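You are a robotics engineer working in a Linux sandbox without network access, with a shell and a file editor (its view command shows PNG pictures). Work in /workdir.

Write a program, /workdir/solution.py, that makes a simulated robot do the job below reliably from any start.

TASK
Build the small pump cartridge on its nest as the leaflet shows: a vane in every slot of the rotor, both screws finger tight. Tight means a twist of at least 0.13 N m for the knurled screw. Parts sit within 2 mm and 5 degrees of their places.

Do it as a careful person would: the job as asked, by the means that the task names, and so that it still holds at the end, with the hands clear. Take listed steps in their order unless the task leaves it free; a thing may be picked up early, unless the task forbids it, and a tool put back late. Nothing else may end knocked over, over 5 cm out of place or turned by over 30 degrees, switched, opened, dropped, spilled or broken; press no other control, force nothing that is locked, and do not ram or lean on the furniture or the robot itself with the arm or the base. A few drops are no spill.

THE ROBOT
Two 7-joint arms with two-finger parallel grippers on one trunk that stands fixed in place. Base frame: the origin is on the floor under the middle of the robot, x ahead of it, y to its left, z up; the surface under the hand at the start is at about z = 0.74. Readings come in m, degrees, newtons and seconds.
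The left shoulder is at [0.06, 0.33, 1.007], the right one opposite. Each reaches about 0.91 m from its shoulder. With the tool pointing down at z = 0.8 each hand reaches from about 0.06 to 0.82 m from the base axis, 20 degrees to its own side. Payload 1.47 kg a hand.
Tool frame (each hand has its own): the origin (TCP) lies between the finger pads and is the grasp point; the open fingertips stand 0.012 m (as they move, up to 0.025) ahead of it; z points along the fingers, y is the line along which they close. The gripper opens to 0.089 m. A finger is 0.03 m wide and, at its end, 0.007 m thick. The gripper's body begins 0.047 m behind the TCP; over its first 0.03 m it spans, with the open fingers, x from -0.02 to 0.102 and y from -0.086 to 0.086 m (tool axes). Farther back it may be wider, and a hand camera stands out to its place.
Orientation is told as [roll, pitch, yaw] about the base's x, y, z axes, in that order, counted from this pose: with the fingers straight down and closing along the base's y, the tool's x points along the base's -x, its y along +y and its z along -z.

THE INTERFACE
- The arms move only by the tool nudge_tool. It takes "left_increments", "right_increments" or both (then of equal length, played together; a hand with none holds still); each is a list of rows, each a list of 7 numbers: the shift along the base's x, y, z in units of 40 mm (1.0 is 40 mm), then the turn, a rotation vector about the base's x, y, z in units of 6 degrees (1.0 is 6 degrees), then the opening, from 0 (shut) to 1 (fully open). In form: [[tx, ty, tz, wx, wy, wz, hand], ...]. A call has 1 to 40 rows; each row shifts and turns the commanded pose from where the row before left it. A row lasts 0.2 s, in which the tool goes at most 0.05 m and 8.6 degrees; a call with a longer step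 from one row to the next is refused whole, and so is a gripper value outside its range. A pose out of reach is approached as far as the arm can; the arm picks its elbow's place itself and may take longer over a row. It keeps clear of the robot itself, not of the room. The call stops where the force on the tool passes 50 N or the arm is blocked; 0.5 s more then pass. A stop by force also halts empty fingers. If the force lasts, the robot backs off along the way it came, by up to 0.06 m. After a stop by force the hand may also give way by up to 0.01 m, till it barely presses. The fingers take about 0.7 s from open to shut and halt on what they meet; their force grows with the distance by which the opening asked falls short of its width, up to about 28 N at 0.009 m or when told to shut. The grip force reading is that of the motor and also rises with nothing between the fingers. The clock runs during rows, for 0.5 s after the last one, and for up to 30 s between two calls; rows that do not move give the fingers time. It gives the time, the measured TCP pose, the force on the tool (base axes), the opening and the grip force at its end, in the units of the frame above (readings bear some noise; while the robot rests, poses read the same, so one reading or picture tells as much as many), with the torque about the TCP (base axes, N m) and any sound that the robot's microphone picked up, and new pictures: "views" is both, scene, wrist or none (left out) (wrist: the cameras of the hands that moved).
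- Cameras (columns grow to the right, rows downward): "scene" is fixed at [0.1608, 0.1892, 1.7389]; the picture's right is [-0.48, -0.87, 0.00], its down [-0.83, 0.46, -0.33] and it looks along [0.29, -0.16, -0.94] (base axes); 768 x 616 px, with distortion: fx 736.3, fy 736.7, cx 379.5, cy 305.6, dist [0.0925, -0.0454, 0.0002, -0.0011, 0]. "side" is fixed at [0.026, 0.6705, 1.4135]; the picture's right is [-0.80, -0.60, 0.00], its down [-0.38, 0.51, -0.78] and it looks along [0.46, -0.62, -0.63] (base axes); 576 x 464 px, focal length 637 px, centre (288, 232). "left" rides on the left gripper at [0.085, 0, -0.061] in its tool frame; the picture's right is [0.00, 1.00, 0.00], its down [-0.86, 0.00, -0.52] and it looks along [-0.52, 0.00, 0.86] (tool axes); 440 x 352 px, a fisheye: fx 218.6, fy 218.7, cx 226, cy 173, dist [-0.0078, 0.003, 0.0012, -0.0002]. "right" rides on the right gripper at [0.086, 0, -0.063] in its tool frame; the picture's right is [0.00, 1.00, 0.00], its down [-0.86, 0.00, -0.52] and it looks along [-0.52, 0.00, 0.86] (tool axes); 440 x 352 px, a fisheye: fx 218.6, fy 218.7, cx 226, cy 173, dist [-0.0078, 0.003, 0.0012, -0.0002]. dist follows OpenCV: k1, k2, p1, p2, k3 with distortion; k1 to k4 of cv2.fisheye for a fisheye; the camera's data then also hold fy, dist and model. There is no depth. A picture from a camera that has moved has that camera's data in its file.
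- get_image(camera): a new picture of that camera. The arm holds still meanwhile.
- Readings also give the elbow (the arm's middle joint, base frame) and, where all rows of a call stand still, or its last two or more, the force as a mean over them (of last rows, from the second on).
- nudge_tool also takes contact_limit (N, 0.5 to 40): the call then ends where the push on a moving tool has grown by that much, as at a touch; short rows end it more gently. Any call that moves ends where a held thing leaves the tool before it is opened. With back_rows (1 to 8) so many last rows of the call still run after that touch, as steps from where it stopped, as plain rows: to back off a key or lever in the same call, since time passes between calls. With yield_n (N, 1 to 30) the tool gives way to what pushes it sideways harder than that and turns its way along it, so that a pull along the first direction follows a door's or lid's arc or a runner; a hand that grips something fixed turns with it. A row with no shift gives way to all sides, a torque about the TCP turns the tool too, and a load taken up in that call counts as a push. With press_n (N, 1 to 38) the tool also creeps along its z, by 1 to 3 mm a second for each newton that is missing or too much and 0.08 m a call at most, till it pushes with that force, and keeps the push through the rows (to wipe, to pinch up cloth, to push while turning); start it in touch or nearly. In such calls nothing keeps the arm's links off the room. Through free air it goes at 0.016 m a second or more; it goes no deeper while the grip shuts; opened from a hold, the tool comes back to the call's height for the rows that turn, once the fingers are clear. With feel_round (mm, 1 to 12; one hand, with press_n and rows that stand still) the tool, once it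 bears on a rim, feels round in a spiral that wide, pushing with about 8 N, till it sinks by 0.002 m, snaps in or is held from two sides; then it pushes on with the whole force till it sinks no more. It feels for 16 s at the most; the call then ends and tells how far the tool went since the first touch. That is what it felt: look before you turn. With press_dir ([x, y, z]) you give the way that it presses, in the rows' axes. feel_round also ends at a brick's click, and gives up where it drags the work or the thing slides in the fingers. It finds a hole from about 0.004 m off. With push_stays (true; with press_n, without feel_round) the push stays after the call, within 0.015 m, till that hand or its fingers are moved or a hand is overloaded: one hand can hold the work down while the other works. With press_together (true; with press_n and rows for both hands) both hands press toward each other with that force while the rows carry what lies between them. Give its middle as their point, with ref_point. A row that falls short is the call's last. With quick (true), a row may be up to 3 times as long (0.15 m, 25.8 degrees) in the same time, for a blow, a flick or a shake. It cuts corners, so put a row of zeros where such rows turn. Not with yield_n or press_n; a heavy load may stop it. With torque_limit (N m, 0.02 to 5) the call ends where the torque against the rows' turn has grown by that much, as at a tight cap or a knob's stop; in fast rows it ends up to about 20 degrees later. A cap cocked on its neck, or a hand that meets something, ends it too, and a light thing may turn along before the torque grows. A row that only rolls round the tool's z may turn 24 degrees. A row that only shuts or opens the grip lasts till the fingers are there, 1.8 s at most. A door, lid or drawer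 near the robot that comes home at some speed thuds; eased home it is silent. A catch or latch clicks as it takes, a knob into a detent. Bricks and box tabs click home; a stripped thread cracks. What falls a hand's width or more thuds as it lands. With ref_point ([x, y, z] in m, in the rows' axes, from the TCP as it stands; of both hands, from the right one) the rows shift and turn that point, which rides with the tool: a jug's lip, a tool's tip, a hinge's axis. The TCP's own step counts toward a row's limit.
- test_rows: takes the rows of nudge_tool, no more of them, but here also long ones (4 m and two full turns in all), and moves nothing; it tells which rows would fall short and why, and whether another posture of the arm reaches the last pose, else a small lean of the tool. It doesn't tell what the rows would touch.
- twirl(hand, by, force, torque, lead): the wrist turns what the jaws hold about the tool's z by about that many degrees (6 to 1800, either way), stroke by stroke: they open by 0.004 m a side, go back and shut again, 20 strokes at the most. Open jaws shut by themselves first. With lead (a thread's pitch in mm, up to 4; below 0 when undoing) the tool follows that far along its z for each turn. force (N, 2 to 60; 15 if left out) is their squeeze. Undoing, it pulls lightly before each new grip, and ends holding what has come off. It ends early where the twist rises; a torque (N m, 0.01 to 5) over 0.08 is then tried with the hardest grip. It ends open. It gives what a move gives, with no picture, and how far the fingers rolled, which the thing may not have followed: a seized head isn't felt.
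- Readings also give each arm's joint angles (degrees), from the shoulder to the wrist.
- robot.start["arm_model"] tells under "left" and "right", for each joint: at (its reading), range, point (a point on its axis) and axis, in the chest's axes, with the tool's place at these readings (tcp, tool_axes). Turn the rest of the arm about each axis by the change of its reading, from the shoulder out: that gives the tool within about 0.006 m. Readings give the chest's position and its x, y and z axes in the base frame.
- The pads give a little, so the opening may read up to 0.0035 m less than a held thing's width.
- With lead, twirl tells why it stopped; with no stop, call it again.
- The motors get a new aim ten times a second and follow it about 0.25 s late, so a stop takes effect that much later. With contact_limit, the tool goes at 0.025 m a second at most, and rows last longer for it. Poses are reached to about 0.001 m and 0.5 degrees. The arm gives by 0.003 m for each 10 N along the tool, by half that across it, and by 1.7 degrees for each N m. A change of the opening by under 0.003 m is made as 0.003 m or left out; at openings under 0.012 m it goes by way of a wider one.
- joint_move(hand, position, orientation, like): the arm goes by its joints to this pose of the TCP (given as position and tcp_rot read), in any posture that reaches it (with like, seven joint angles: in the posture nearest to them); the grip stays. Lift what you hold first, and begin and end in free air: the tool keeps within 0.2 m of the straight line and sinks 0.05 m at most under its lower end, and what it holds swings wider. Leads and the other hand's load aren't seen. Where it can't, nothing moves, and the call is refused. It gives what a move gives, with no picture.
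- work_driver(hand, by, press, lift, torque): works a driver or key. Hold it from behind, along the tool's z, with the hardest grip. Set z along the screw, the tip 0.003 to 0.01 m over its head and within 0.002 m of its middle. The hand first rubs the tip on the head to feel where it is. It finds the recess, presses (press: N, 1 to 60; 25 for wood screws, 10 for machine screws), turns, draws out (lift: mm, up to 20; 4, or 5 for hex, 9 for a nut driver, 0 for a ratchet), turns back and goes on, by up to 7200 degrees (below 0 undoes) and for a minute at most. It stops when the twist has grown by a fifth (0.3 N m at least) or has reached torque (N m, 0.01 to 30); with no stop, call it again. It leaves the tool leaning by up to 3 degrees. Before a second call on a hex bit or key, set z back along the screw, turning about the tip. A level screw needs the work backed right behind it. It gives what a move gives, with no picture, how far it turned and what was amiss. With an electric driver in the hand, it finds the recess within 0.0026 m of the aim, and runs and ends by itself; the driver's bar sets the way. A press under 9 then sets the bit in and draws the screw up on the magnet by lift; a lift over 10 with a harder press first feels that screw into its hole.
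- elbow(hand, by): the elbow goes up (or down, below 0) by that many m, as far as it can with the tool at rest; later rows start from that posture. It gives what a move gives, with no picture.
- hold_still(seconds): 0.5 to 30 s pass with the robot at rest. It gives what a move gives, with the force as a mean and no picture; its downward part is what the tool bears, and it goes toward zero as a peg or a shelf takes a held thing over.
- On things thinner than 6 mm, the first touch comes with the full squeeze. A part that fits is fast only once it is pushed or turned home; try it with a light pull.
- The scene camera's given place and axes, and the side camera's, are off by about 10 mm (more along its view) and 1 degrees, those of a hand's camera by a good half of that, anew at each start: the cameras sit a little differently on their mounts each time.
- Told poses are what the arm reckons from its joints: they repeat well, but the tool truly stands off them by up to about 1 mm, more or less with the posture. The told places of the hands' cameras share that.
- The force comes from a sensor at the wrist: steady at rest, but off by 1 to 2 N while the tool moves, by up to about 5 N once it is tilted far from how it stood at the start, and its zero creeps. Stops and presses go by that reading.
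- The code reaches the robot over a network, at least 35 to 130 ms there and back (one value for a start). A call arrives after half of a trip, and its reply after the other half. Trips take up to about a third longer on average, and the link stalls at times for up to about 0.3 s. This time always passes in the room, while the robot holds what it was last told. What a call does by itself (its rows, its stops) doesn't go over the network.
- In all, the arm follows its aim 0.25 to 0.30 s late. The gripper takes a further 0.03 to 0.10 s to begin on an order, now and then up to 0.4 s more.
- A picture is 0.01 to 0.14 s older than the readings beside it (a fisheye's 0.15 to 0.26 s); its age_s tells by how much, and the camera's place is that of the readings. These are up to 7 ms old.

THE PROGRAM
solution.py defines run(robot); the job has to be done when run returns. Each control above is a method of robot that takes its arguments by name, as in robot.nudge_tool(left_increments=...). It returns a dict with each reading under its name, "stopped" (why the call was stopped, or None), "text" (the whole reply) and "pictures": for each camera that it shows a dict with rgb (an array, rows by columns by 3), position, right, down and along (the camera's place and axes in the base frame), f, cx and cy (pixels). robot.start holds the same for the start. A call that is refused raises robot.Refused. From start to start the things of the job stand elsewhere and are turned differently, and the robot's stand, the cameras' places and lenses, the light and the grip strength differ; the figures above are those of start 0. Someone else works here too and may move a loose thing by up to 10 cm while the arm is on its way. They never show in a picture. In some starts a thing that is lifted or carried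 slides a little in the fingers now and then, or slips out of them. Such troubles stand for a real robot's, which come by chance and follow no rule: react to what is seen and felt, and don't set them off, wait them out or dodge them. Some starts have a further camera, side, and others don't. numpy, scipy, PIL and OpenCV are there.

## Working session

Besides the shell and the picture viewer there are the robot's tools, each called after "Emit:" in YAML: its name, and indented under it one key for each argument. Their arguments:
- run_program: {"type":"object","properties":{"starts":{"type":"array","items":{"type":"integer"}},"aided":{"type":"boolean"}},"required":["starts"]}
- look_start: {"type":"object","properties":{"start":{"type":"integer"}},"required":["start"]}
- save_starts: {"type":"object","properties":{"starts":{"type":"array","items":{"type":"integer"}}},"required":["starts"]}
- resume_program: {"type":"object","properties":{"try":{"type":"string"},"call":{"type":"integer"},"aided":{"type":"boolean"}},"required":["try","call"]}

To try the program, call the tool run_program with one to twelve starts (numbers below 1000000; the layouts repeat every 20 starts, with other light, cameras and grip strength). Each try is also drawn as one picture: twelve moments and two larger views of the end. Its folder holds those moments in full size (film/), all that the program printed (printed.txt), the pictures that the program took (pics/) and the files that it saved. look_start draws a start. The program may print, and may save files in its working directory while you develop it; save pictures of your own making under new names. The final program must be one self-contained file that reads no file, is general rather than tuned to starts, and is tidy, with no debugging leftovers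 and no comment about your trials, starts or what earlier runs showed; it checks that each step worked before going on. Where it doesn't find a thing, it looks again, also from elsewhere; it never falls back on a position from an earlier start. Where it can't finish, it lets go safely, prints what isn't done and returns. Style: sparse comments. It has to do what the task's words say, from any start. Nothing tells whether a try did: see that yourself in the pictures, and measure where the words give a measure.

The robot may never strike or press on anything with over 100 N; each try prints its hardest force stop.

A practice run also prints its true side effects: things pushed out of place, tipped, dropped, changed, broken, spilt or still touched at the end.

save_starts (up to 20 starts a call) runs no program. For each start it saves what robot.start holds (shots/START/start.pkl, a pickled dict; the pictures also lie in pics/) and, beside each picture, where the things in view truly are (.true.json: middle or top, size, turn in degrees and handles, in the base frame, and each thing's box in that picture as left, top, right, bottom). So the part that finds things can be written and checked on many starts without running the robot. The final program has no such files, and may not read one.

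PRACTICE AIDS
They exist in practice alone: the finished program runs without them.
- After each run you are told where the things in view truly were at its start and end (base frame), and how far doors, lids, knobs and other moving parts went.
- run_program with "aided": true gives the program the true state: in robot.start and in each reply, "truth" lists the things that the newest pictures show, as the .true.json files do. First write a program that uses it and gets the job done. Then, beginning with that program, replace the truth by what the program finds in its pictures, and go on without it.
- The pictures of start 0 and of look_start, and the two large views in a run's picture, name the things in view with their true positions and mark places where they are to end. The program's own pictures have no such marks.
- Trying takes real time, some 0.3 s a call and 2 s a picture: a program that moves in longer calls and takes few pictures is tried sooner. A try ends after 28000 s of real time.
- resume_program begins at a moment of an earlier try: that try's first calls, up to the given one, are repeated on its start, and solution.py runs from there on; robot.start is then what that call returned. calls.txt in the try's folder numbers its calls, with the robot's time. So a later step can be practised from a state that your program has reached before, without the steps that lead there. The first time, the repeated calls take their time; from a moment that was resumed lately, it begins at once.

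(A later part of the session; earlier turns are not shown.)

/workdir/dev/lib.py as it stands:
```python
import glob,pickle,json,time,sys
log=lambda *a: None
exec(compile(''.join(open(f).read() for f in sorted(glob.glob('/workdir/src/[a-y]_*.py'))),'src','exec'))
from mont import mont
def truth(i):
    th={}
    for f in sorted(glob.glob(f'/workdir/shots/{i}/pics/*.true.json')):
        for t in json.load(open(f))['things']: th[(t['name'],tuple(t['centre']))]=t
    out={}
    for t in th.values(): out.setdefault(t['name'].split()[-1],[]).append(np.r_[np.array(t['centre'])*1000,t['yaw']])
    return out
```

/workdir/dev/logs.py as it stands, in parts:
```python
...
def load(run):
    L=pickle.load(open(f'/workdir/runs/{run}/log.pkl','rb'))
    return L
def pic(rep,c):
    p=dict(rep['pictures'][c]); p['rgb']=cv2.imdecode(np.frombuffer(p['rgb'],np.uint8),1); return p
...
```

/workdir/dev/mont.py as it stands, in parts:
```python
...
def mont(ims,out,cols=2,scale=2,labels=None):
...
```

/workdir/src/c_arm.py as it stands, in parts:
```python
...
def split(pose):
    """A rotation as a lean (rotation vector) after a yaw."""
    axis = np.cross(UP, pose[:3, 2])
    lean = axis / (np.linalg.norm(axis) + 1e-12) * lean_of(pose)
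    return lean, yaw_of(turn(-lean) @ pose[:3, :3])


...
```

Emit:
run_program:
  starts: [16,17,18,19,20,21,22,23,24,25]
  aided: true

```text
start 16: the program ran to its end; ended at 396 s after 185 calls; force stops 0; side effects: none; picture: runs/014_start16/film.png
truly, at the start (base frame, m): outlet plate middle [0.436, 0.164, 0.75], turned 51.0 degrees; small cam ring middle [0.45, 0.049, 0.752], turned 2.0 degrees; slotted rotor middle [0.424, 0.274, 0.752], turned -84.0 degrees; small vane middle [0.484, -0.054, 0.757], turned -4.0 degrees; small vane middle [0.482, -0.088, 0.757], turned -4.0 degrees; small vane middle [0.48, -0.122, 0.757], turned -4.0 degrees; small vane middle [0.477, -0.156, 0.757], turned -4.0 degrees; small vane middle [0.475, -0.19, 0.757], turned -4.0 degrees; small vane middle [0.524, -0.057, 0.757], turned -4.0 degrees; small vane middle [0.522, -0.091, 0.757], turned -4.0 degrees; small vane middle [0.519, -0.125, 0.757], turned -4.0 degrees; small vane middle [0.517, -0.159, 0.757], turned -4.0 degrees; small vane middle [0.515, -0.193, 0.757], turned -4.0 degrees; inlet cover middle [0.587, 0.246, 0.753], turned -90.0 degrees; short dowel middle [0.653, -0.105, 0.771], turned -82.0 degrees; short dowel middle [0.659, -0.144, 0.771], turned -82.0 degrees
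truly, at the end (base frame, m): outlet plate middle [0.55, 0.049, 0.77], turned 90.0 degrees; small cam ring middle [0.502, 0.055, 0.778], turned -61.0 degrees; slotted rotor middle [0.424, 0.274, 0.752], turned -84.0 degrees; small vane middle [0.484, -0.054, 0.757], turned -4.0 degrees; small vane middle [0.482, -0.088, 0.757], turned -4.0 degrees; small vane middle [0.48, -0.122, 0.757], turned -4.0 degrees; small vane middle [0.477, -0.156, 0.757], turned -4.0 degrees; small vane middle [0.475, -0.19, 0.757], turned -4.0 degrees; small vane middle [0.524, -0.057, 0.757], turned -4.0 degrees; small vane middle [0.522, -0.091, 0.757], turned -4.0 degrees; small vane middle [0.52, -0.125, 0.757], turned -4.0 degrees; small vane middle [0.517, -0.159, 0.757], turned -4.0 degrees; small vane middle [0.515, -0.193, 0.757], turned -4.0 degrees; inlet cover middle [0.613, 0.097, 0.772], turned -96.0 degrees; short dowel middle [0.603, -0.046, 0.743], turned 43.0 degrees; short dowel middle [0.596, -0.063, 0.743], turned -145.0 degrees
  44    STOP stopped in row 5 (left hand): the held thing left the tool; the commanded pose is now the measure
  44 TROUBLE the plate slipped out of the fingers
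 real 395 cpu 37

start 17: the program ran to its end; ended at 719 s after 337 calls; force stops 0; side effects: none; picture: runs/014_start17/film.png
truly, at the start (base frame, m): outlet plate middle [0.592, 0.197, 0.75], turned -92.0 degrees; small cam ring middle [0.431, 0.191, 0.752], turned -119.0 degrees; slotted rotor middle [0.656, 0.068, 0.752], turned 57.0 degrees; small vane middle [0.462, -0.042, 0.757], turned -12.0 degrees; small vane middle [0.455, -0.076, 0.757], turned -12.0 degrees; small vane middle [0.448, -0.109, 0.757], turned -12.0 degrees; small vane middle [0.441, -0.142, 0.757], turned -12.0 degrees; small vane middle [0.433, -0.175, 0.757], turned -12.0 degrees; small vane middle [0.501, -0.051, 0.757], turned -12.0 degrees; small vane middle [0.494, -0.084, 0.757], turned -12.0 degrees; small vane middle [0.487, -0.117, 0.757], turned -12.0 degrees; small vane middle [0.48, -0.15, 0.757], turned -12.0 degrees; small vane middle [0.472, -0.184, 0.757], turned -12.0 degrees; inlet cover middle [0.554, 0.38, 0.753], turned 161.0 degrees; short dowel middle [0.593, -0.091, 0.771], turned -101.0 degrees; short dowel middle [0.585, -0.13, 0.771], turned -101.0 degrees
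truly, at the end (base frame, m): outlet plate middle [0.55, 0.1, 0.77], turned -90.0 degrees; small cam ring middle [0.55, 0.1, 0.792], turned -90.0 degrees; slotted rotor middle [0.55, 0.1, 0.792], turned 90.0 degrees; small vane middle [0.502, 0.009, 0.752], turned -21.0 degrees; small vane middle [0.558, 0.078, 0.806], turned -56.0 degrees; small vane middle [0.504, -0.014, 0.742], turned -31.0 degrees; small vane middle [0.473, -0.077, 0.755], turned -21.0 degrees; small vane middle [0.494, -0.054, 0.755], turned -24.0 degrees; small vane middle [0.528, 0.008, 0.742], turned 85.0 degrees; small vane middle [0.523, -0.01, 0.752], turned -25.0 degrees; small vane middle [0.487, -0.118, 0.757], turned -12.0 degrees; small vane middle [0.549, 0.094, 0.809], turned 94.0 degrees; small vane middle [0.542, -0.006, 0.742], turned -90.0 degrees; inlet cover middle [0.554, 0.38, 0.753], turned 161.0 degrees; short dowel middle [0.514, 0.1, 0.797], turned -89.0 degrees; short dowel middle [0.585, 0.1, 0.798], turned -89.0 degrees
 real 644 cpu 39

start 18: the program ran to its end; ended at 729 s after 349 calls; force stops 0; side effects: vc screw on the floor; picture: runs/014_start18/film.png
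truly, at the start (base frame, m): outlet plate middle [0.433, -0.031, 0.75], turned 14.0 degrees; small cam ring middle [0.657, 0.296, 0.752], turned -53.0 degrees; slotted rotor middle [0.648, 0.135, 0.752], turned -57.0 degrees; small vane middle [0.431, -0.159, 0.757], turned -9.0 degrees; small vane middle [0.426, -0.193, 0.757], turned -9.0 degrees; small vane middle [0.42, -0.227, 0.757], turned -9.0 degrees; small vane middle [0.415, -0.26, 0.757], turned -9.0 degrees; small vane middle [0.41, -0.294, 0.757], turned -9.0 degrees; small vane middle [0.471, -0.166, 0.757], turned -9.0 degrees; small vane middle [0.465, -0.199, 0.757], turned -9.0 degrees; small vane middle [0.46, -0.233, 0.757], turned -9.0 degrees; small vane middle [0.455, -0.266, 0.757], turned -9.0 degrees; small vane middle [0.449, -0.3, 0.757], turned -9.0 degrees; inlet cover middle [0.512, 0.116, 0.753], turned 85.0 degrees; short dowel middle [0.646, -0.026, 0.771], turned -80.0 degrees; short dowel middle [0.654, -0.065, 0.771], turned -80.0 degrees
truly, at the end (base frame, m): outlet plate middle [0.55, -0.001, 0.77], turned 89.0 degrees; small cam ring middle [0.55, 0.0, 0.792], turned -91.0 degrees; slotted rotor middle [0.55, 0.0, 0.792], turned -91.0 degrees; small vane middle [0.46, -0.066, 0.742], turned 17.0 degrees; small vane middle [0.473, -0.061, 0.744], turned 167.0 degrees; small vane middle [0.421, -0.229, 0.757], turned -10.0 degrees; small vane middle [0.439, -0.236, 0.755], turned -85.0 degrees; small vane middle [0.489, 0.003, 0.742], turned -19.0 degrees; small vane middle [0.472, -0.172, 0.758], turned -142.0 degrees; small vane middle [0.563, -0.011, 0.809], turned -146.0 degrees; small vane middle [0.51, -0.253, 0.745], turned 9.0 degrees; small vane middle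 [0.413, -0.049, 0.742], turned -107.0 degrees; small vane middle [0.505, -0.306, 0.742], turned -86.0 degrees; inlet cover middle [0.512, 0.116, 0.753], turned 85.0 degrees; short dowel middle [0.585, -0.001, 0.797], turned -91.0 degrees; short dowel middle [0.514, 0.0, 0.797], turned -90.0 degrees
 117    STOP stopped in row 15 (left hand): the held thing left the tool; the commanded pose is now the measur
 117 TROUBLE the ring slipped out of the fingers
 real 673 cpu 40

start 19: the program ran to its end; ended at 706 s after 349 calls; force stops 0; side effects: none; picture: runs/014_start19/film.png
truly, at the start (base frame, m): outlet plate middle [0.36, 0.062, 0.75], turned 85.0 degrees; small cam ring middle [0.381, 0.211, 0.752], turned 34.0 degrees; slotted rotor middle [0.553, 0.187, 0.752], turned 29.0 degrees; small vane middle [0.453, -0.111, 0.757], turned 0.0 degrees; small vane middle [0.453, -0.145, 0.757], turned 0.0 degrees; small vane middle [0.453, -0.179, 0.757], turned 0.0 degrees; small vane middle [0.454, -0.213, 0.757], turned 0.0 degrees; small vane middle [0.454, -0.247, 0.757], turned 0.0 degrees; small vane middle [0.493, -0.111, 0.757], turned 0.0 degrees; small vane middle [0.493, -0.145, 0.757], turned 0.0 degrees; small vane middle [0.493, -0.179, 0.757], turned 0.0 degrees; small vane middle [0.494, -0.213, 0.757], turned 0.0 degrees; small vane middle [0.494, -0.247, 0.757], turned 0.0 degrees; inlet cover middle [0.584, 0.304, 0.753], turned -94.0 degrees; short dowel middle [0.595, 0.001, 0.771], turned -108.0 degrees; short dowel middle [0.583, -0.037, 0.771], turned -108.0 degrees
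truly, at the end (base frame, m): outlet plate middle [0.5, 0.05, 0.77], turned 90.0 degrees; small cam ring middle [0.5, 0.05, 0.792], turned 90.0 degrees; slotted rotor middle [0.5, 0.049, 0.792], turned 18.0 degrees; small vane middle [0.538, -0.048, 0.742], turned 177.0 degrees; small vane middle [0.453, -0.145, 0.757], turned 0.0 degrees; small vane middle [0.486, -0.064, 0.742], turned -117.0 degrees; small vane middle [0.476, -0.107, 0.755], turned -26.0 degrees; small vane middle [0.453, -0.247, 0.757], turned 0.0 degrees; small vane middle [0.534, -0.073, 0.742], turned -16.0 degrees; small vane middle [0.514, -0.006, 0.75], turned -39.0 degrees; small vane middle [0.505, -0.081, 0.745], turned 41.0 degrees; small vane middle [0.497, 0.056, 0.806], turned -128.0 degrees; small vane middle [0.496, -0.032, 0.742], turned -74.0 degrees; inlet cover middle [0.584, 0.304, 0.753], turned -94.0 degrees; short dowel middle [0.535, 0.049, 0.797], turned -89.0 degrees; short dowel middle [0.464, 0.05, 0.797], turned -91.0 degrees
 real 654 cpu 40

start 20: the program ran to its end; ended at 358 s after 163 calls; force stops 0; side effects: none; picture: runs/014_start20/film.png
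truly, at the start (base frame, m): outlet plate middle [0.439, 0.147, 0.75], turned -46.0 degrees; small cam ring middle [0.578, 0.389, 0.752], turned 142.0 degrees; slotted rotor middle [0.582, -0.06, 0.752], turned 71.0 degrees; small vane middle [0.412, -0.025, 0.757], turned -28.0 degrees; small vane middle [0.396, -0.055, 0.757], turned -28.0 degrees; small vane middle [0.38, -0.085, 0.757], turned -28.0 degrees; small vane middle [0.364, -0.115, 0.757], turned -28.0 degrees; small vane middle [0.348, -0.145, 0.757], turned -28.0 degrees; small vane middle [0.447, -0.044, 0.757], turned -28.0 degrees; small vane middle [0.431, -0.074, 0.757], turned -28.0 degrees; small vane middle [0.415, -0.104, 0.757], turned -28.0 degrees; small vane middle [0.399, -0.134, 0.757], turned -28.0 degrees; small vane middle [0.383, -0.164, 0.757], turned -28.0 degrees; inlet cover middle [0.587, 0.235, 0.753], turned -130.0 degrees; short dowel middle [0.531, -0.146, 0.771], turned -76.0 degrees; short dowel middle [0.541, -0.185, 0.771], turned -76.0 degrees
truly, at the end (base frame, m): outlet plate middle [0.5, 0.049, 0.77], turned -90.0 degrees; small cam ring middle [0.511, 0.117, 0.775], turned 113.0 degrees; slotted rotor middle [0.582, -0.06, 0.752], turned 71.0 degrees; small vane middle [0.412, -0.025, 0.757], turned -28.0 degrees; small vane middle [0.396, -0.055, 0.757], turned -28.0 degrees; small vane middle [0.38, -0.085, 0.757], turned -28.0 degrees; small vane middle [0.364, -0.115, 0.757], turned -28.0 degrees; small vane middle [0.348, -0.145, 0.757], turned -28.0 degrees; small vane middle [0.447, -0.044, 0.757], turned -28.0 degrees; small vane middle [0.431, -0.074, 0.757], turned -28.0 degrees; small vane middle [0.415, -0.104, 0.757], turned -28.0 degrees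; small vane middle [0.399, -0.134, 0.757], turned -28.0 degrees; small vane middle [0.383, -0.164, 0.757], turned -28.0 degrees; inlet cover middle [0.558, 0.172, 0.765], turned -116.0 degrees; short dowel middle [0.486, -0.022, 0.751], turned -3.0 degrees; short dowel middle [0.443, 0.002, 0.749], turned 99.0 degrees
 real 361 cpu 37

start 21: the program ran to its end; ended at 724 s after 355 calls; force stops 0; side effects: none; picture: runs/014_start21/film.png
truly, at the start (base frame, m): outlet plate middle [0.603, -0.002, 0.75], turned 171.0 degrees; small cam ring middle [0.373, -0.066, 0.752], turned -1.0 degrees; slotted rotor middle [0.563, 0.124, 0.752], turned -102.0 degrees; small vane middle [0.391, -0.155, 0.757], turned -13.0 degrees; small vane middle [0.384, -0.188, 0.757], turned -13.0 degrees; small vane middle [0.376, -0.221, 0.757], turned -13.0 degrees; small vane middle [0.369, -0.254, 0.757], turned -13.0 degrees; small vane middle [0.361, -0.287, 0.757], turned -13.0 degrees; small vane middle [0.43, -0.163, 0.757], turned -13.0 degrees; small vane middle [0.423, -0.197, 0.757], turned -13.0 degrees; small vane middle [0.415, -0.23, 0.757], turned -13.0 degrees; small vane middle [0.408, -0.263, 0.757], turned -13.0 degrees; small vane middle [0.4, -0.296, 0.757], turned -13.0 degrees; inlet cover middle [0.458, 0.204, 0.753], turned 93.0 degrees; short dowel middle [0.601, -0.104, 0.771], turned -115.0 degrees; short dowel middle [0.584, -0.14, 0.771], turned -115.0 degrees
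truly, at the end (base frame, m): outlet plate middle [0.5, -0.001, 0.77], turned -89.0 degrees; small cam ring middle [0.5, -0.001, 0.792], turned -89.0 degrees; slotted rotor middle [0.5, 0.0, 0.792], turned -125.0 degrees; small vane middle [0.478, 0.006, 0.806], turned -60.0 degrees; small vane middle [0.384, -0.185, 0.757], turned -13.0 degrees; small vane middle [0.467, -0.047, 0.753], turned -36.0 degrees; small vane middle [0.419, -0.156, 0.755], turned 36.0 degrees; small vane middle [0.482, -0.012, 0.806], turned -47.0 degrees; small vane middle [0.443, -0.058, 0.742], turned 175.0 degrees; small vane middle [0.474, -0.152, 0.742], turned 37.0 degrees; small vane middle [0.472, -0.084, 0.742], turned -10.0 degrees; small vane middle [0.478, -0.279, 0.745], turned 165.0 degrees; small vane middle [0.448, -0.127, 0.752], turned -28.0 degrees; inlet cover middle [0.458, 0.204, 0.753], turned 93.0 degrees; short dowel middle [0.535, 0.0, 0.798], turned -89.0 degrees; short dowel middle [0.464, -0.002, 0.797], turned -94.0 degrees
 real 660 cpu 40

start 22: the program ran to its end; ended at 694 s after 327 calls; force stops 0; side effects: none; picture: runs/014_start22/film.png
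truly, at the start (base frame, m): outlet plate middle [0.694, 0.096, 0.75], turned -153.0 degrees; small cam ring middle [0.484, 0.252, 0.752], turned 72.0 degrees; slotted rotor middle [0.508, 0.069, 0.752], turned 98.0 degrees; small vane middle [0.487, -0.042, 0.757], turned -15.0 degrees; small vane middle [0.478, -0.075, 0.757], turned -15.0 degrees; small vane middle [0.469, -0.108, 0.757], turned -15.0 degrees; small vane middle [0.46, -0.14, 0.757], turned -15.0 degrees; small vane middle [0.451, -0.173, 0.757], turned -15.0 degrees; small vane middle [0.525, -0.052, 0.757], turned -15.0 degrees; small vane middle [0.516, -0.085, 0.757], turned -15.0 degrees; small vane middle [0.508, -0.118, 0.757], turned -15.0 degrees; small vane middle [0.499, -0.151, 0.757], turned -15.0 degrees; small vane middle [0.49, -0.184, 0.757], turned -15.0 degrees; inlet cover middle [0.625, 0.36, 0.753], turned 166.0 degrees; short dowel middle [0.612, -0.065, 0.771], turned -88.0 degrees; short dowel middle [0.613, -0.105, 0.771], turned -88.0 degrees
truly, at the end (base frame, m): outlet plate middle [0.6, 0.1, 0.77], turned -89.0 degrees; small cam ring middle [0.6, 0.099, 0.792], turned 92.0 degrees; slotted rotor middle [0.6, 0.1, 0.792], turned 89.0 degrees; small vane middle [0.521, 0.027, 0.742], turned 168.0 degrees; small vane middle [0.599, -0.041, 0.742], turned -88.0 degrees; small vane middle [0.593, 0.094, 0.806], turned -169.0 degrees; small vane middle [0.549, -0.008, 0.742], turned -42.0 degrees; small vane middle [0.603, 0.042, 0.753], turned 25.0 degrees; small vane middle [0.584, 0.053, 0.76], turned 16.0 degrees; small vane middle [0.566, 0.004, 0.744], turned -44.0 degrees; small vane middle [0.602, 0.04, 0.75], turned -64.0 degrees; small vane middle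 [0.499, -0.152, 0.757], turned -15.0 degrees; small vane middle [0.584, 0.036, 0.752], turned 8.0 degrees; inlet cover middle [0.625, 0.36, 0.753], turned 166.0 degrees; short dowel middle [0.565, 0.098, 0.798], turned -89.0 degrees; short dowel middle [0.636, 0.1, 0.797], turned -90.0 degrees
 real 631 cpu 40

start 23: the program ran to its end; ended at 677 s after 330 calls; force stops 0; side effects: none; picture: runs/014_start23/film.png
truly, at the start (base frame, m): outlet plate middle [0.453, 0.114, 0.75], turned -148.0 degrees; small cam ring middle [0.672, 0.435, 0.752], turned -93.0 degrees; slotted rotor middle [0.67, -0.104, 0.752], turned 150.0 degrees; small vane middle [0.39, -0.036, 0.757], turned 11.0 degrees; small vane middle [0.397, -0.069, 0.757], turned 11.0 degrees; small vane middle [0.403, -0.103, 0.757], turned 11.0 degrees; small vane middle [0.409, -0.136, 0.757], turned 11.0 degrees; small vane middle [0.416, -0.169, 0.757], turned 11.0 degrees; small vane middle [0.429, -0.028, 0.757], turned 11.0 degrees; small vane middle [0.436, -0.062, 0.757], turned 11.0 degrees; small vane middle [0.442, -0.095, 0.757], turned 11.0 degrees; small vane middle [0.449, -0.129, 0.757], turned 11.0 degrees; small vane middle [0.455, -0.162, 0.757], turned 11.0 degrees; inlet cover middle [0.645, 0.153, 0.753], turned 31.0 degrees; short dowel middle [0.544, -0.096, 0.771], turned -79.0 degrees; short dowel middle [0.551, -0.136, 0.771], turned -79.0 degrees
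truly, at the end (base frame, m): outlet plate middle [0.55, 0.099, 0.77], turned -89.0 degrees; small cam ring middle [0.549, 0.1, 0.792], turned -88.0 degrees; slotted rotor middle [0.55, 0.099, 0.792], turned 163.0 degrees; small vane middle [0.39, -0.036, 0.757], turned 11.0 degrees; small vane middle [0.494, 0.015, 0.752], turned -26.0 degrees; small vane middle [0.481, 0.032, 0.745], turned 108.0 degrees; small vane middle [0.54, 0.02, 0.746], turned 161.0 degrees; small vane middle [0.489, -0.04, 0.752], turned -22.0 degrees; small vane middle [0.481, 0.072, 0.742], turned 179.0 degrees; small vane middle [0.534, 0.044, 0.75], turned -14.0 degrees; small vane middle [0.504, -0.005, 0.752], turned -23.0 degrees; small vane middle [0.519, 0.004, 0.742], turned -33.0 degrees; small vane middle [0.541, -0.064, 0.742], turned -87.0 degrees; inlet cover middle [0.645, 0.153, 0.753], turned 31.0 degrees; short dowel middle [0.514, 0.099, 0.798], turned -88.0 degrees; short dowel middle [0.585, 0.101, 0.798], turned -89.0 degrees
 real 645 cpu 40

start 24: the program ran to its end; ended at 705 s after 333 calls; force stops 0; side effects: none; picture: runs/014_start24/film.png
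truly, at the start (base frame, m): outlet plate middle [0.676, 0.41, 0.75], turned -60.0 degrees; small cam ring middle [0.535, 0.366, 0.752], turned 56.0 degrees; slotted rotor middle [0.501, 0.093, 0.752], turned 118.0 degrees; small vane middle [0.576, -0.108, 0.757], turned -27.0 degrees; small vane middle [0.561, -0.138, 0.757], turned -27.0 degrees; small vane middle [0.545, -0.169, 0.757], turned -27.0 degrees; small vane middle [0.53, -0.199, 0.757], turned -27.0 degrees; small vane middle [0.514, -0.229, 0.757], turned -27.0 degrees; small vane middle [0.612, -0.126, 0.757], turned -27.0 degrees; small vane middle [0.596, -0.157, 0.757], turned -27.0 degrees; small vane middle [0.581, -0.187, 0.757], turned -27.0 degrees; small vane middle [0.565, -0.217, 0.757], turned -27.0 degrees; small vane middle [0.55, -0.247, 0.757], turned -27.0 degrees; inlet cover middle [0.523, 0.2, 0.753], turned -85.0 degrees; short dowel middle [0.711, 0.001, 0.771], turned -103.0 degrees; short dowel middle [0.702, -0.038, 0.771], turned -103.0 degrees
truly, at the end (base frame, m): outlet plate middle [0.6, 0.05, 0.77], turned -90.0 degrees; small cam ring middle [0.6, 0.05, 0.792], turned 89.0 degrees; slotted rotor middle [0.6, 0.05, 0.792], turned 127.0 degrees; small vane middle [0.583, -0.104, 0.755], turned -123.0 degrees; small vane middle [0.619, 0.028, 0.806], turned -52.0 degrees; small vane middle [0.59, -0.027, 0.742], turned -89.0 degrees; small vane middle [0.531, -0.196, 0.757], turned -27.0 degrees; small vane middle [0.58, -0.053, 0.752], turned -44.0 degrees; small vane middle [0.624, -0.044, 0.742], turned 135.0 degrees; small vane middle [0.655, -0.073, 0.742], turned -24.0 degrees; small vane middle [0.598, 0.053, 0.809], turned -54.0 degrees; small vane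 middle [0.613, 0.033, 0.792], turned -53.0 degrees; small vane middle [0.606, -0.082, 0.742], turned -115.0 degrees; inlet cover middle [0.523, 0.2, 0.753], turned -85.0 degrees; short dowel middle [0.635, 0.05, 0.797], turned -60.0 degrees; short dowel middle [0.564, 0.05, 0.797], turned -90.0 degrees
 241    STOP stopped in row 7 (right hand): the held thing left the tool; the commanded pose is now the measur
 real 649 cpu 39

start 25: the program ran to its end; ended at 755 s after 369 calls; force stops 0; side effects: vc vane on the floor; picture: runs/014_start25/film.png
truly, at the start (base frame, m): outlet plate middle [0.587, 0.167, 0.75], turned -97.0 degrees; small cam ring middle [0.516, 0.385, 0.752], turned -107.0 degrees; slotted rotor middle [0.759, 0.097, 0.752], turned 96.0 degrees; small vane middle [0.561, -0.038, 0.757], turned -18.0 degrees; small vane middle [0.55, -0.07, 0.757], turned -18.0 degrees; small vane middle [0.54, -0.103, 0.757], turned -18.0 degrees; small vane middle [0.53, -0.135, 0.757], turned -18.0 degrees; small vane middle [0.52, -0.168, 0.757], turned -18.0 degrees; small vane middle [0.599, -0.05, 0.757], turned -18.0 degrees; small vane middle [0.589, -0.082, 0.757], turned -18.0 degrees; small vane middle [0.578, -0.115, 0.757], turned -18.0 degrees; small vane middle [0.568, -0.147, 0.757], turned -18.0 degrees; small vane middle [0.558, -0.18, 0.757], turned -18.0 degrees; inlet cover middle [0.688, 0.323, 0.753], turned -50.0 degrees; short dowel middle [0.683, -0.057, 0.771], turned -62.0 degrees; short dowel middle [0.702, -0.093, 0.771], turned -62.0 degrees
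truly, at the end (base frame, m): outlet plate middle [0.65, 0.049, 0.77], turned -88.0 degrees; small cam ring middle [0.65, 0.05, 0.792], turned -88.0 degrees; slotted rotor middle [0.65, 0.049, 0.792], turned 91.0 degrees; small vane middle [0.853, -0.021, 0.012], turned -11.0 degrees; small vane middle [0.629, 0.061, 0.808], turned -46.0 degrees; small vane middle [0.627, 0.045, 0.806], turned -48.0 degrees; small vane middle [0.647, 0.086, 0.806], turned -141.0 degrees; small vane middle [0.641, 0.032, 0.806], turned 98.0 degrees; small vane middle [0.637, 0.082, 0.808], turned 49.0 degrees; small vane middle [0.613, 0.004, 0.75], turned -63.0 degrees; small vane middle [0.604, -0.037, 0.755], turned -15.0 degrees; small vane middle [0.568, -0.147, 0.757], turned -18.0 degrees; small vane middle [0.558, -0.18, 0.757], turned -18.0 degrees; inlet cover middle [0.688, 0.323, 0.753], turned -50.0 degrees; short dowel middle [0.615, 0.048, 0.797], turned -23.0 degrees; short dowel middle [0.686, 0.051, 0.798], turned 1.0 degrees
 318    STOP stopped in row 6 (left hand): the held thing left the tool; the commanded pose is now the measure
 real 709 cpu 38
```

```bash
cd /workdir/dev; grep -h -E "STOP|TROUBLE" ../runs/014_*/log.txt | cut -c1-120; grep -h swing ../runs/014_start17/log.txt | head -12; cat > drops2.py <<'E'
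from logs import *
import re
def events(run):
    L=load(run); out=[]
    for line in open(f'/workdir/runs/{run}/log.txt'):
        m=re.match(r'\s*(\d+) # drop (\w+) (\d+) \[(.*)\]',line)
        if m: out.append(dict(run=run,call=int(m[1]),name=m[2],index=int(m[3]),at=np.array(m[4].split(),float)))
        m=re.match(r'\s*(\d+) # seen',line)
        if m: out[-1]['views']=[j for j in range(out[-1]['call'],int(m[1])+1) if L[j][0]=='get_image']
    return L,out
if __name__=='__main__':
    ims=[];lab=[]
    for run in sys.argv[3:]:
        L,ev=events(run)
        for e in ev:
            if e['name'] in sys.argv[2].split(','):
                j=e['views'][1]; ims.append(np.ascontiguousarray(pic(L[j][2],L[j][1]['camera'])['rgb'][:260,30:410,::-1])); lab.append(f"{run} {j} {e['name']}")
    mont(ims,sys.argv[1],5,1.0,lab)
E
python3 drops2.py ../v/a.png dowel,ring,cover,screw 014_start{16,20,17,18,19,21,22,23,24,25}
```

```text
  44    STOP stopped in row 5 (left hand): the held thing left the tool; the commanded pose is now the measured one
  44 TROUBLE the plate slipped out of the fingers
 117    STOP stopped in row 15 (left hand): the held thing left the tool; the commanded pose is now the measured one
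 117 TROUBLE the ring slipped out of the fingers
 241    STOP stopped in row 7 (right hand): the held thing left the tool; the commanded pose is now the measured one
 318    STOP stopped in row 6 (left hand): the held thing left the tool; the commanded pose is now the measured one
   1 swing left [-56. -25.  -1. 136.  -0.  69. -56.] 0.6
   2 swing right [-56. -25.  -1. 136.  -0.  70. -56.] 0.4
   4 swing right [41. 32.  2. 79. -1. 69.  1.] 0.7
  20 swing right [-56. -25.  -1. 136.  -0.  69. -56.] 0.9
  21 swing left [ 22.  10.   3. 111.  -1.  59.   0.] 1.3
  59 swing left [-56. -25.  -1. 136.  -0.  69. -56.] 0.4
  60 swing right [ 17.  10.   2. 112.  -0.  59.   0.] 1.1
 134 swing right [-56. -25.  -1. 136.  -0.  70. -56.] 0.5
 135 swing left [ 23.  39.   0.  68.  -0.  73. -42.] 1.3
 300 swing left [-56. -25.  -1. 136.  -0.  69. -56.] 0.2
 301 swing right [ 16.  16.   0. 103.  -0.  61. -62.] 1.4
 336 swing right [-56. -25.  -1. 136.  -0.  69. -56.] 0.7
```

View /workdir/v/a.png

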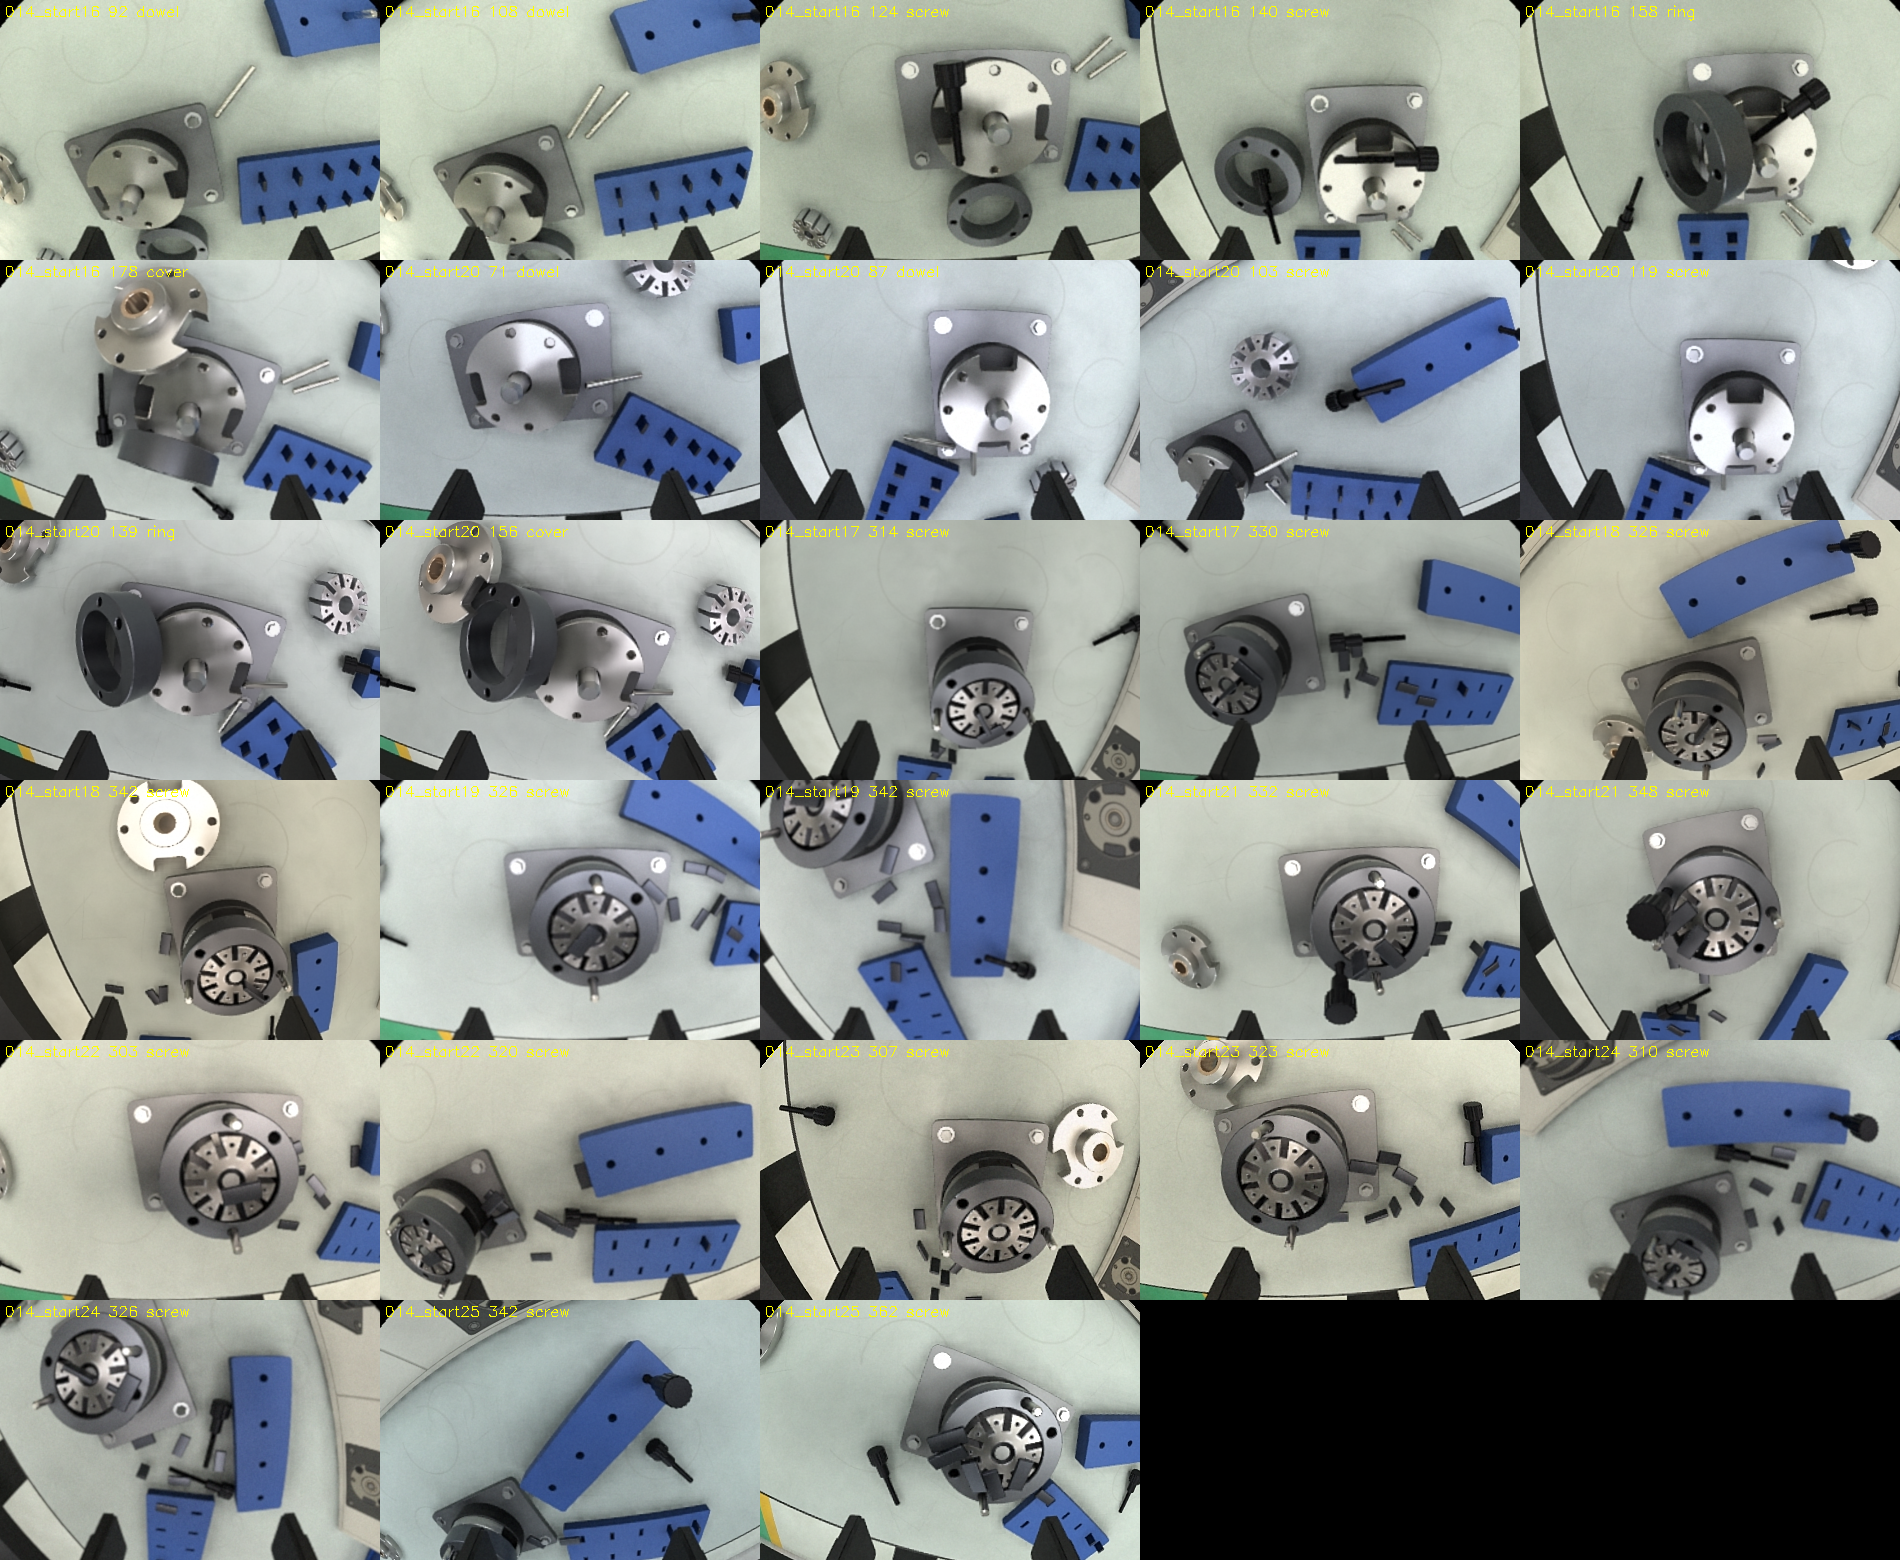

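```bash
cd /workdir; ls; wc -l src/*.py dev/*.py; cat src/a_shapes.py
```

```text
dev
pics
runs
shots
solution.py
src
src_009
start0
v
   173 src/a_shapes.py
   184 src/b_vision.py
   209 src/c_arm.py
    95 src/d_things.py
   489 src/e_cell.py
    14 dev/a1.py
    12 dev/a2.py
    11 dev/a3.py
     5 dev/a4.py
    27 dev/a5.py
    45 dev/base.py
    43 dev/cam.py
    14 dev/drops.py
    18 dev/drops2.py
    17 dev/e1.py
    62 dev/harness.py
     6 dev/joints.py
    11 dev/lib.py
    30 dev/logs.py
    18 dev/m1.py
    28 dev/m2.py
    27 dev/m3.py
    28 dev/m3b.py
    15 dev/m4.py
    20 dev/m5.py
    85 dev/meas.py
    17 dev/mont.py
    16 dev/sheet.py
    17 dev/slides.py
    11 dev/t1.py
    13 dev/t2.py
     7 dev/t3.py
    35 dev/t4.py
    15 dev/t5.py
    13 dev/tri.py
    16 dev/x1.py
    23 dev/x2.py
    31 dev/x3.py
    15 dev/x4.py
    20 dev/x5.py
    47 dev/x6.py
  1982 total
"""Builds the small pump cartridge on its nest. Lengths are in mm, angles in degrees."""
import itertools
import math

import cv2
import numpy as np
from scipy.optimize import least_squares
from scipy.spatial.transform import Rotation

TABLE = 740.0
UP = np.array([0.0, 0.0, 1.0])


# ---------------------------------------------------------------- frames

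def turn(vector):
    return Rotation.from_rotvec(np.asarray(vector, float), degrees=True).as_matrix()


def frame(position=(0, 0, 0), rotation=np.eye(3)):
    pose = np.eye(4)
    pose[:3, :3], pose[:3, 3] = rotation, position
    return pose


def flat(x=0.0, y=0.0, z=0.0, yaw=0.0):
    return frame((x, y, z), turn((0, 0, yaw)))


def twist(six):
    return frame(six[:3], turn(six[3:6]))


def untwist(pose):
    return np.r_[pose[:3, 3], Rotation.from_matrix(pose[:3, :3]).as_rotvec(degrees=True)]


def inverse(pose):
    return frame(-pose[:3, :3].T @ pose[:3, 3], pose[:3, :3].T)


def apply(pose, points):
    return np.asarray(points, float) @ pose[:3, :3].T + pose[:3, 3]


def shifted(pose, by):
    return frame(pose[:3, 3] + by, pose[:3, :3])


def bearing(vector):
    return math.degrees(math.atan2(vector[1], vector[0]))


def yaw_of(pose):
    return bearing(pose[:3, 0])


def lean_of(pose):
    return math.degrees(math.acos(np.clip(pose[2, 2], -1, 1)))


def polar(radius, angle):
    return np.array([radius * math.cos(math.radians(angle)), radius * math.sin(math.radians(angle)), 0.0])


def wrap(angle, period=360.0):
    return (angle + period / 2) % period - period / 2


def apart(a, b):
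    return float(np.hypot(*(a[:2, 3] - b[:2, 3])))


# ---------------------------------------------------------------- the parts, as edges (point, tangent)

def arc(radius, z, count, centre=(0, 0), span=(0, 360), minor=None):
    a = np.radians(span[0] + (span[1] - span[0]) * (np.arange(count) + 0.5) / count)
    minor = minor or radius
    along = np.stack([-radius * np.sin(a), minor * np.cos(a), 0 * a], 1)
    points = np.stack([centre[0] + radius * np.cos(a), centre[1] + minor * np.sin(a), z + 0 * a], 1)
    return np.hstack([points, along / np.linalg.norm(along, axis=1, keepdims=True)])


def line(a, b, count):
    a, b = np.array(a, float), np.array(b, float)
    steps = (np.arange(count)[:, None] + 0.5) / count
    return np.hstack([a + steps * (b - a), np.tile((b - a) / np.linalg.norm(b - a), (count, 1))])


def moved(pose, edges):
    return np.hstack([apply(pose, edges[:, :3]), edges[:, 3:] @ pose[:3, :3].T])


def around(count, *edges):
    return np.vstack([moved(flat(yaw=360 * k / count), np.vstack(edges)) for k in range(count)])


def rectangle(a, b, z, counts, corner):
    return around(2, line((a - corner, b, z), (corner - a, b, z), counts[0]),
                  line((a, corner - b, z), (a, b - corner, z), counts[1]))


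class Shape:
    """Top edges; skirts (the feet of walls, which face to their right); upright cylinders (x, y, radius, foot, top)
    whose flanks show; and such cylinders that hide what is behind them. Of a plain block only the outline counts."""

    def __init__(self, edges, period, skirts=(), flanks=(), solids=(), plain=False):
        self.edges, self.period, self.plain = np.vstack(edges), period, plain
        self.skirts = np.vstack([np.zeros((0, 6)), *skirts])
        self.flanks, self.solids = list(flanks), list(solids)
        self.radius = np.hypot(*self.edges[:, :2].T).max()

    def seen_from(self, eye):
        ray = eye - self.skirts[:, :3]
        facing = (np.cross(self.skirts[:, 3:], UP) * ray).sum(1) / np.linalg.norm(ray, axis=1)
        edges = [self.edges[facing < 0], self.skirts[facing > 0]] if self.plain else [self.edges, self.skirts[facing > 0.15]]
        for x, y, radius, foot, top in self.flanks:
            distance = max(np.hypot(eye[0] - x, eye[1] - y), radius + 1e-3)
            for sign in (-1, 1):
                at = polar(radius, bearing(eye - (x, y, 0)) + sign * math.degrees(math.acos(radius / distance)))
                edges.append(line(at + (x, y, foot), at + (x, y, top), max(2, int((top - foot) / 2))))
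        edges = np.vstack(edges)
        return edges[~hidden(edges[:, :3], eye, self.solids)]


def hidden(points, eye, solids):
    result = np.zeros(len(points), bool)
    ray = eye - points
    rise = np.where(np.abs(ray[:, 2]) < 1e-6, 1e-6, ray[:, 2])
    for x, y, radius, foot, top in solids:
        ends = np.sort([(foot - points[:, 2]) / rise, (top - 0.3 - points[:, 2]) / rise], axis=0)
        offset = points[:, :2] - (x, y)
        nearest = -(offset * ray[:, :2]).sum(1) / np.maximum((ray[:, :2] ** 2).sum(1), 1e-9)
        at = np.clip(nearest, np.maximum(ends[0], 0), ends[1])
        result |= (ends[1] > 0) & (np.hypot(*(offset + at[:, None] * ray[:, :2]).T) < radius - 0.2)
    return result


RIM, HOLE_CIRCLE = 41.5, 35.3
DOWEL_ANGLES, SCREW_ANGLES = (90, 270), (45, 225)


def holes(z, radius):
    return around(2, *[arc(radius, z, 12, polar(HOLE_CIRCLE, a)) for a in (45, 90)])


def notched_rim(z):
    return around(2, arc(RIM, z, 36, span=(21, 159)), line((29.5, 13.4, z), (38, 13.4, z), 4),
                  line((28.1, -11, z), (28.1, 11, z), 8), line((38, -13.4, z), (29.5, -13.4, z), 4))


NEST = Shape([rectangle(69.7, 49.8, 8.1, (28, 20), 7), arc(43.7, 27.5, 70), arc(5.2, 63.4, 12),
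              around(2, arc(23.2, 27.5, 10, span=(-42, 42)), line((11, 18.3, 27.5), (-11, 18.3, 27.5), 8))],
             180, flanks=[(0, 0, 43.7, 10, 26)], solids=[(0, 0, 43.7, 8, 27.5), (0, 0, 7.5, 27.5, 61)])
PLATE = Shape([notched_rim(21.1), holes(21.1, 3.4), arc(8.6, 21.1, 20)], 180)
RING = Shape([arc(RIM, 24, 80), moved(flat(yaw=135), arc(30.8, 24, 56, minor=27.7)), holes(24, 3.3)],
             180, [arc(RIM, 0.3, 70)], flanks=[(0, 0, RIM, 2, 22)])
ROTOR = Shape([arc(8.05, 24, 20),
               around(10, arc(26.4, 24, 4, span=(8, 28)), line((17, 2.35, 24), (25.5, 2.35, 24), 4),
                      line((25.5, -2.35, 24), (17, -2.35, 24), 4), line((15.25, -1, 24), (15.25, 1, 24), 2))], 36)
COVER = Shape([notched_rim(12.1), holes(12.1, 3.4), arc(8.07, 26.1, 20), arc(18.9, 26.1, 32)],
              180, solids=[(0, 0, 19.0, 12, 26.1)])

VANE = Shape([rectangle(5.2, 1.7, 23.8, (8, 3), 0.5)], 180)
DOWEL = Shape([arc(2.4, 53, 12)], 1, flanks=[(0, 0, 3, 20, 52)])
SCREW = Shape([arc(9.0, 70.7, 24)], 1, flanks=[(0, 0, 9.2, 54, 69), (0, 0, 5.75, 39, 52), (0, 0, 2.9, 19, 37)],
              solids=[(0, 0, 9.0, 53, 70), (0, 0, 5.6, 38, 53)])

VANE_POCKETS = [flat(x, y, 5) for x in (-20, 20) for y in (-68, -34, 0, 34, 68)]
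DOWEL_POCKETS = [flat(x, 0, 5) for x in (-60, -20)]
SCREW_POCKETS = [flat(x, 0, 5) for x in (20, 60)]
VANE_TRAY = Shape([rectangle(37.85, 87.8, 12.8, (20, 34), 4)], 180, [rectangle(37.85, 87.8, 1, (20, 34), 4)], plain=True)
PIN_TRAY = Shape([rectangle(77.85, 24.9, 22.4, (32, 16), 4)], 180, [rectangle(77.85, 24.9, 1, (32, 16), 4)], plain=True)
```

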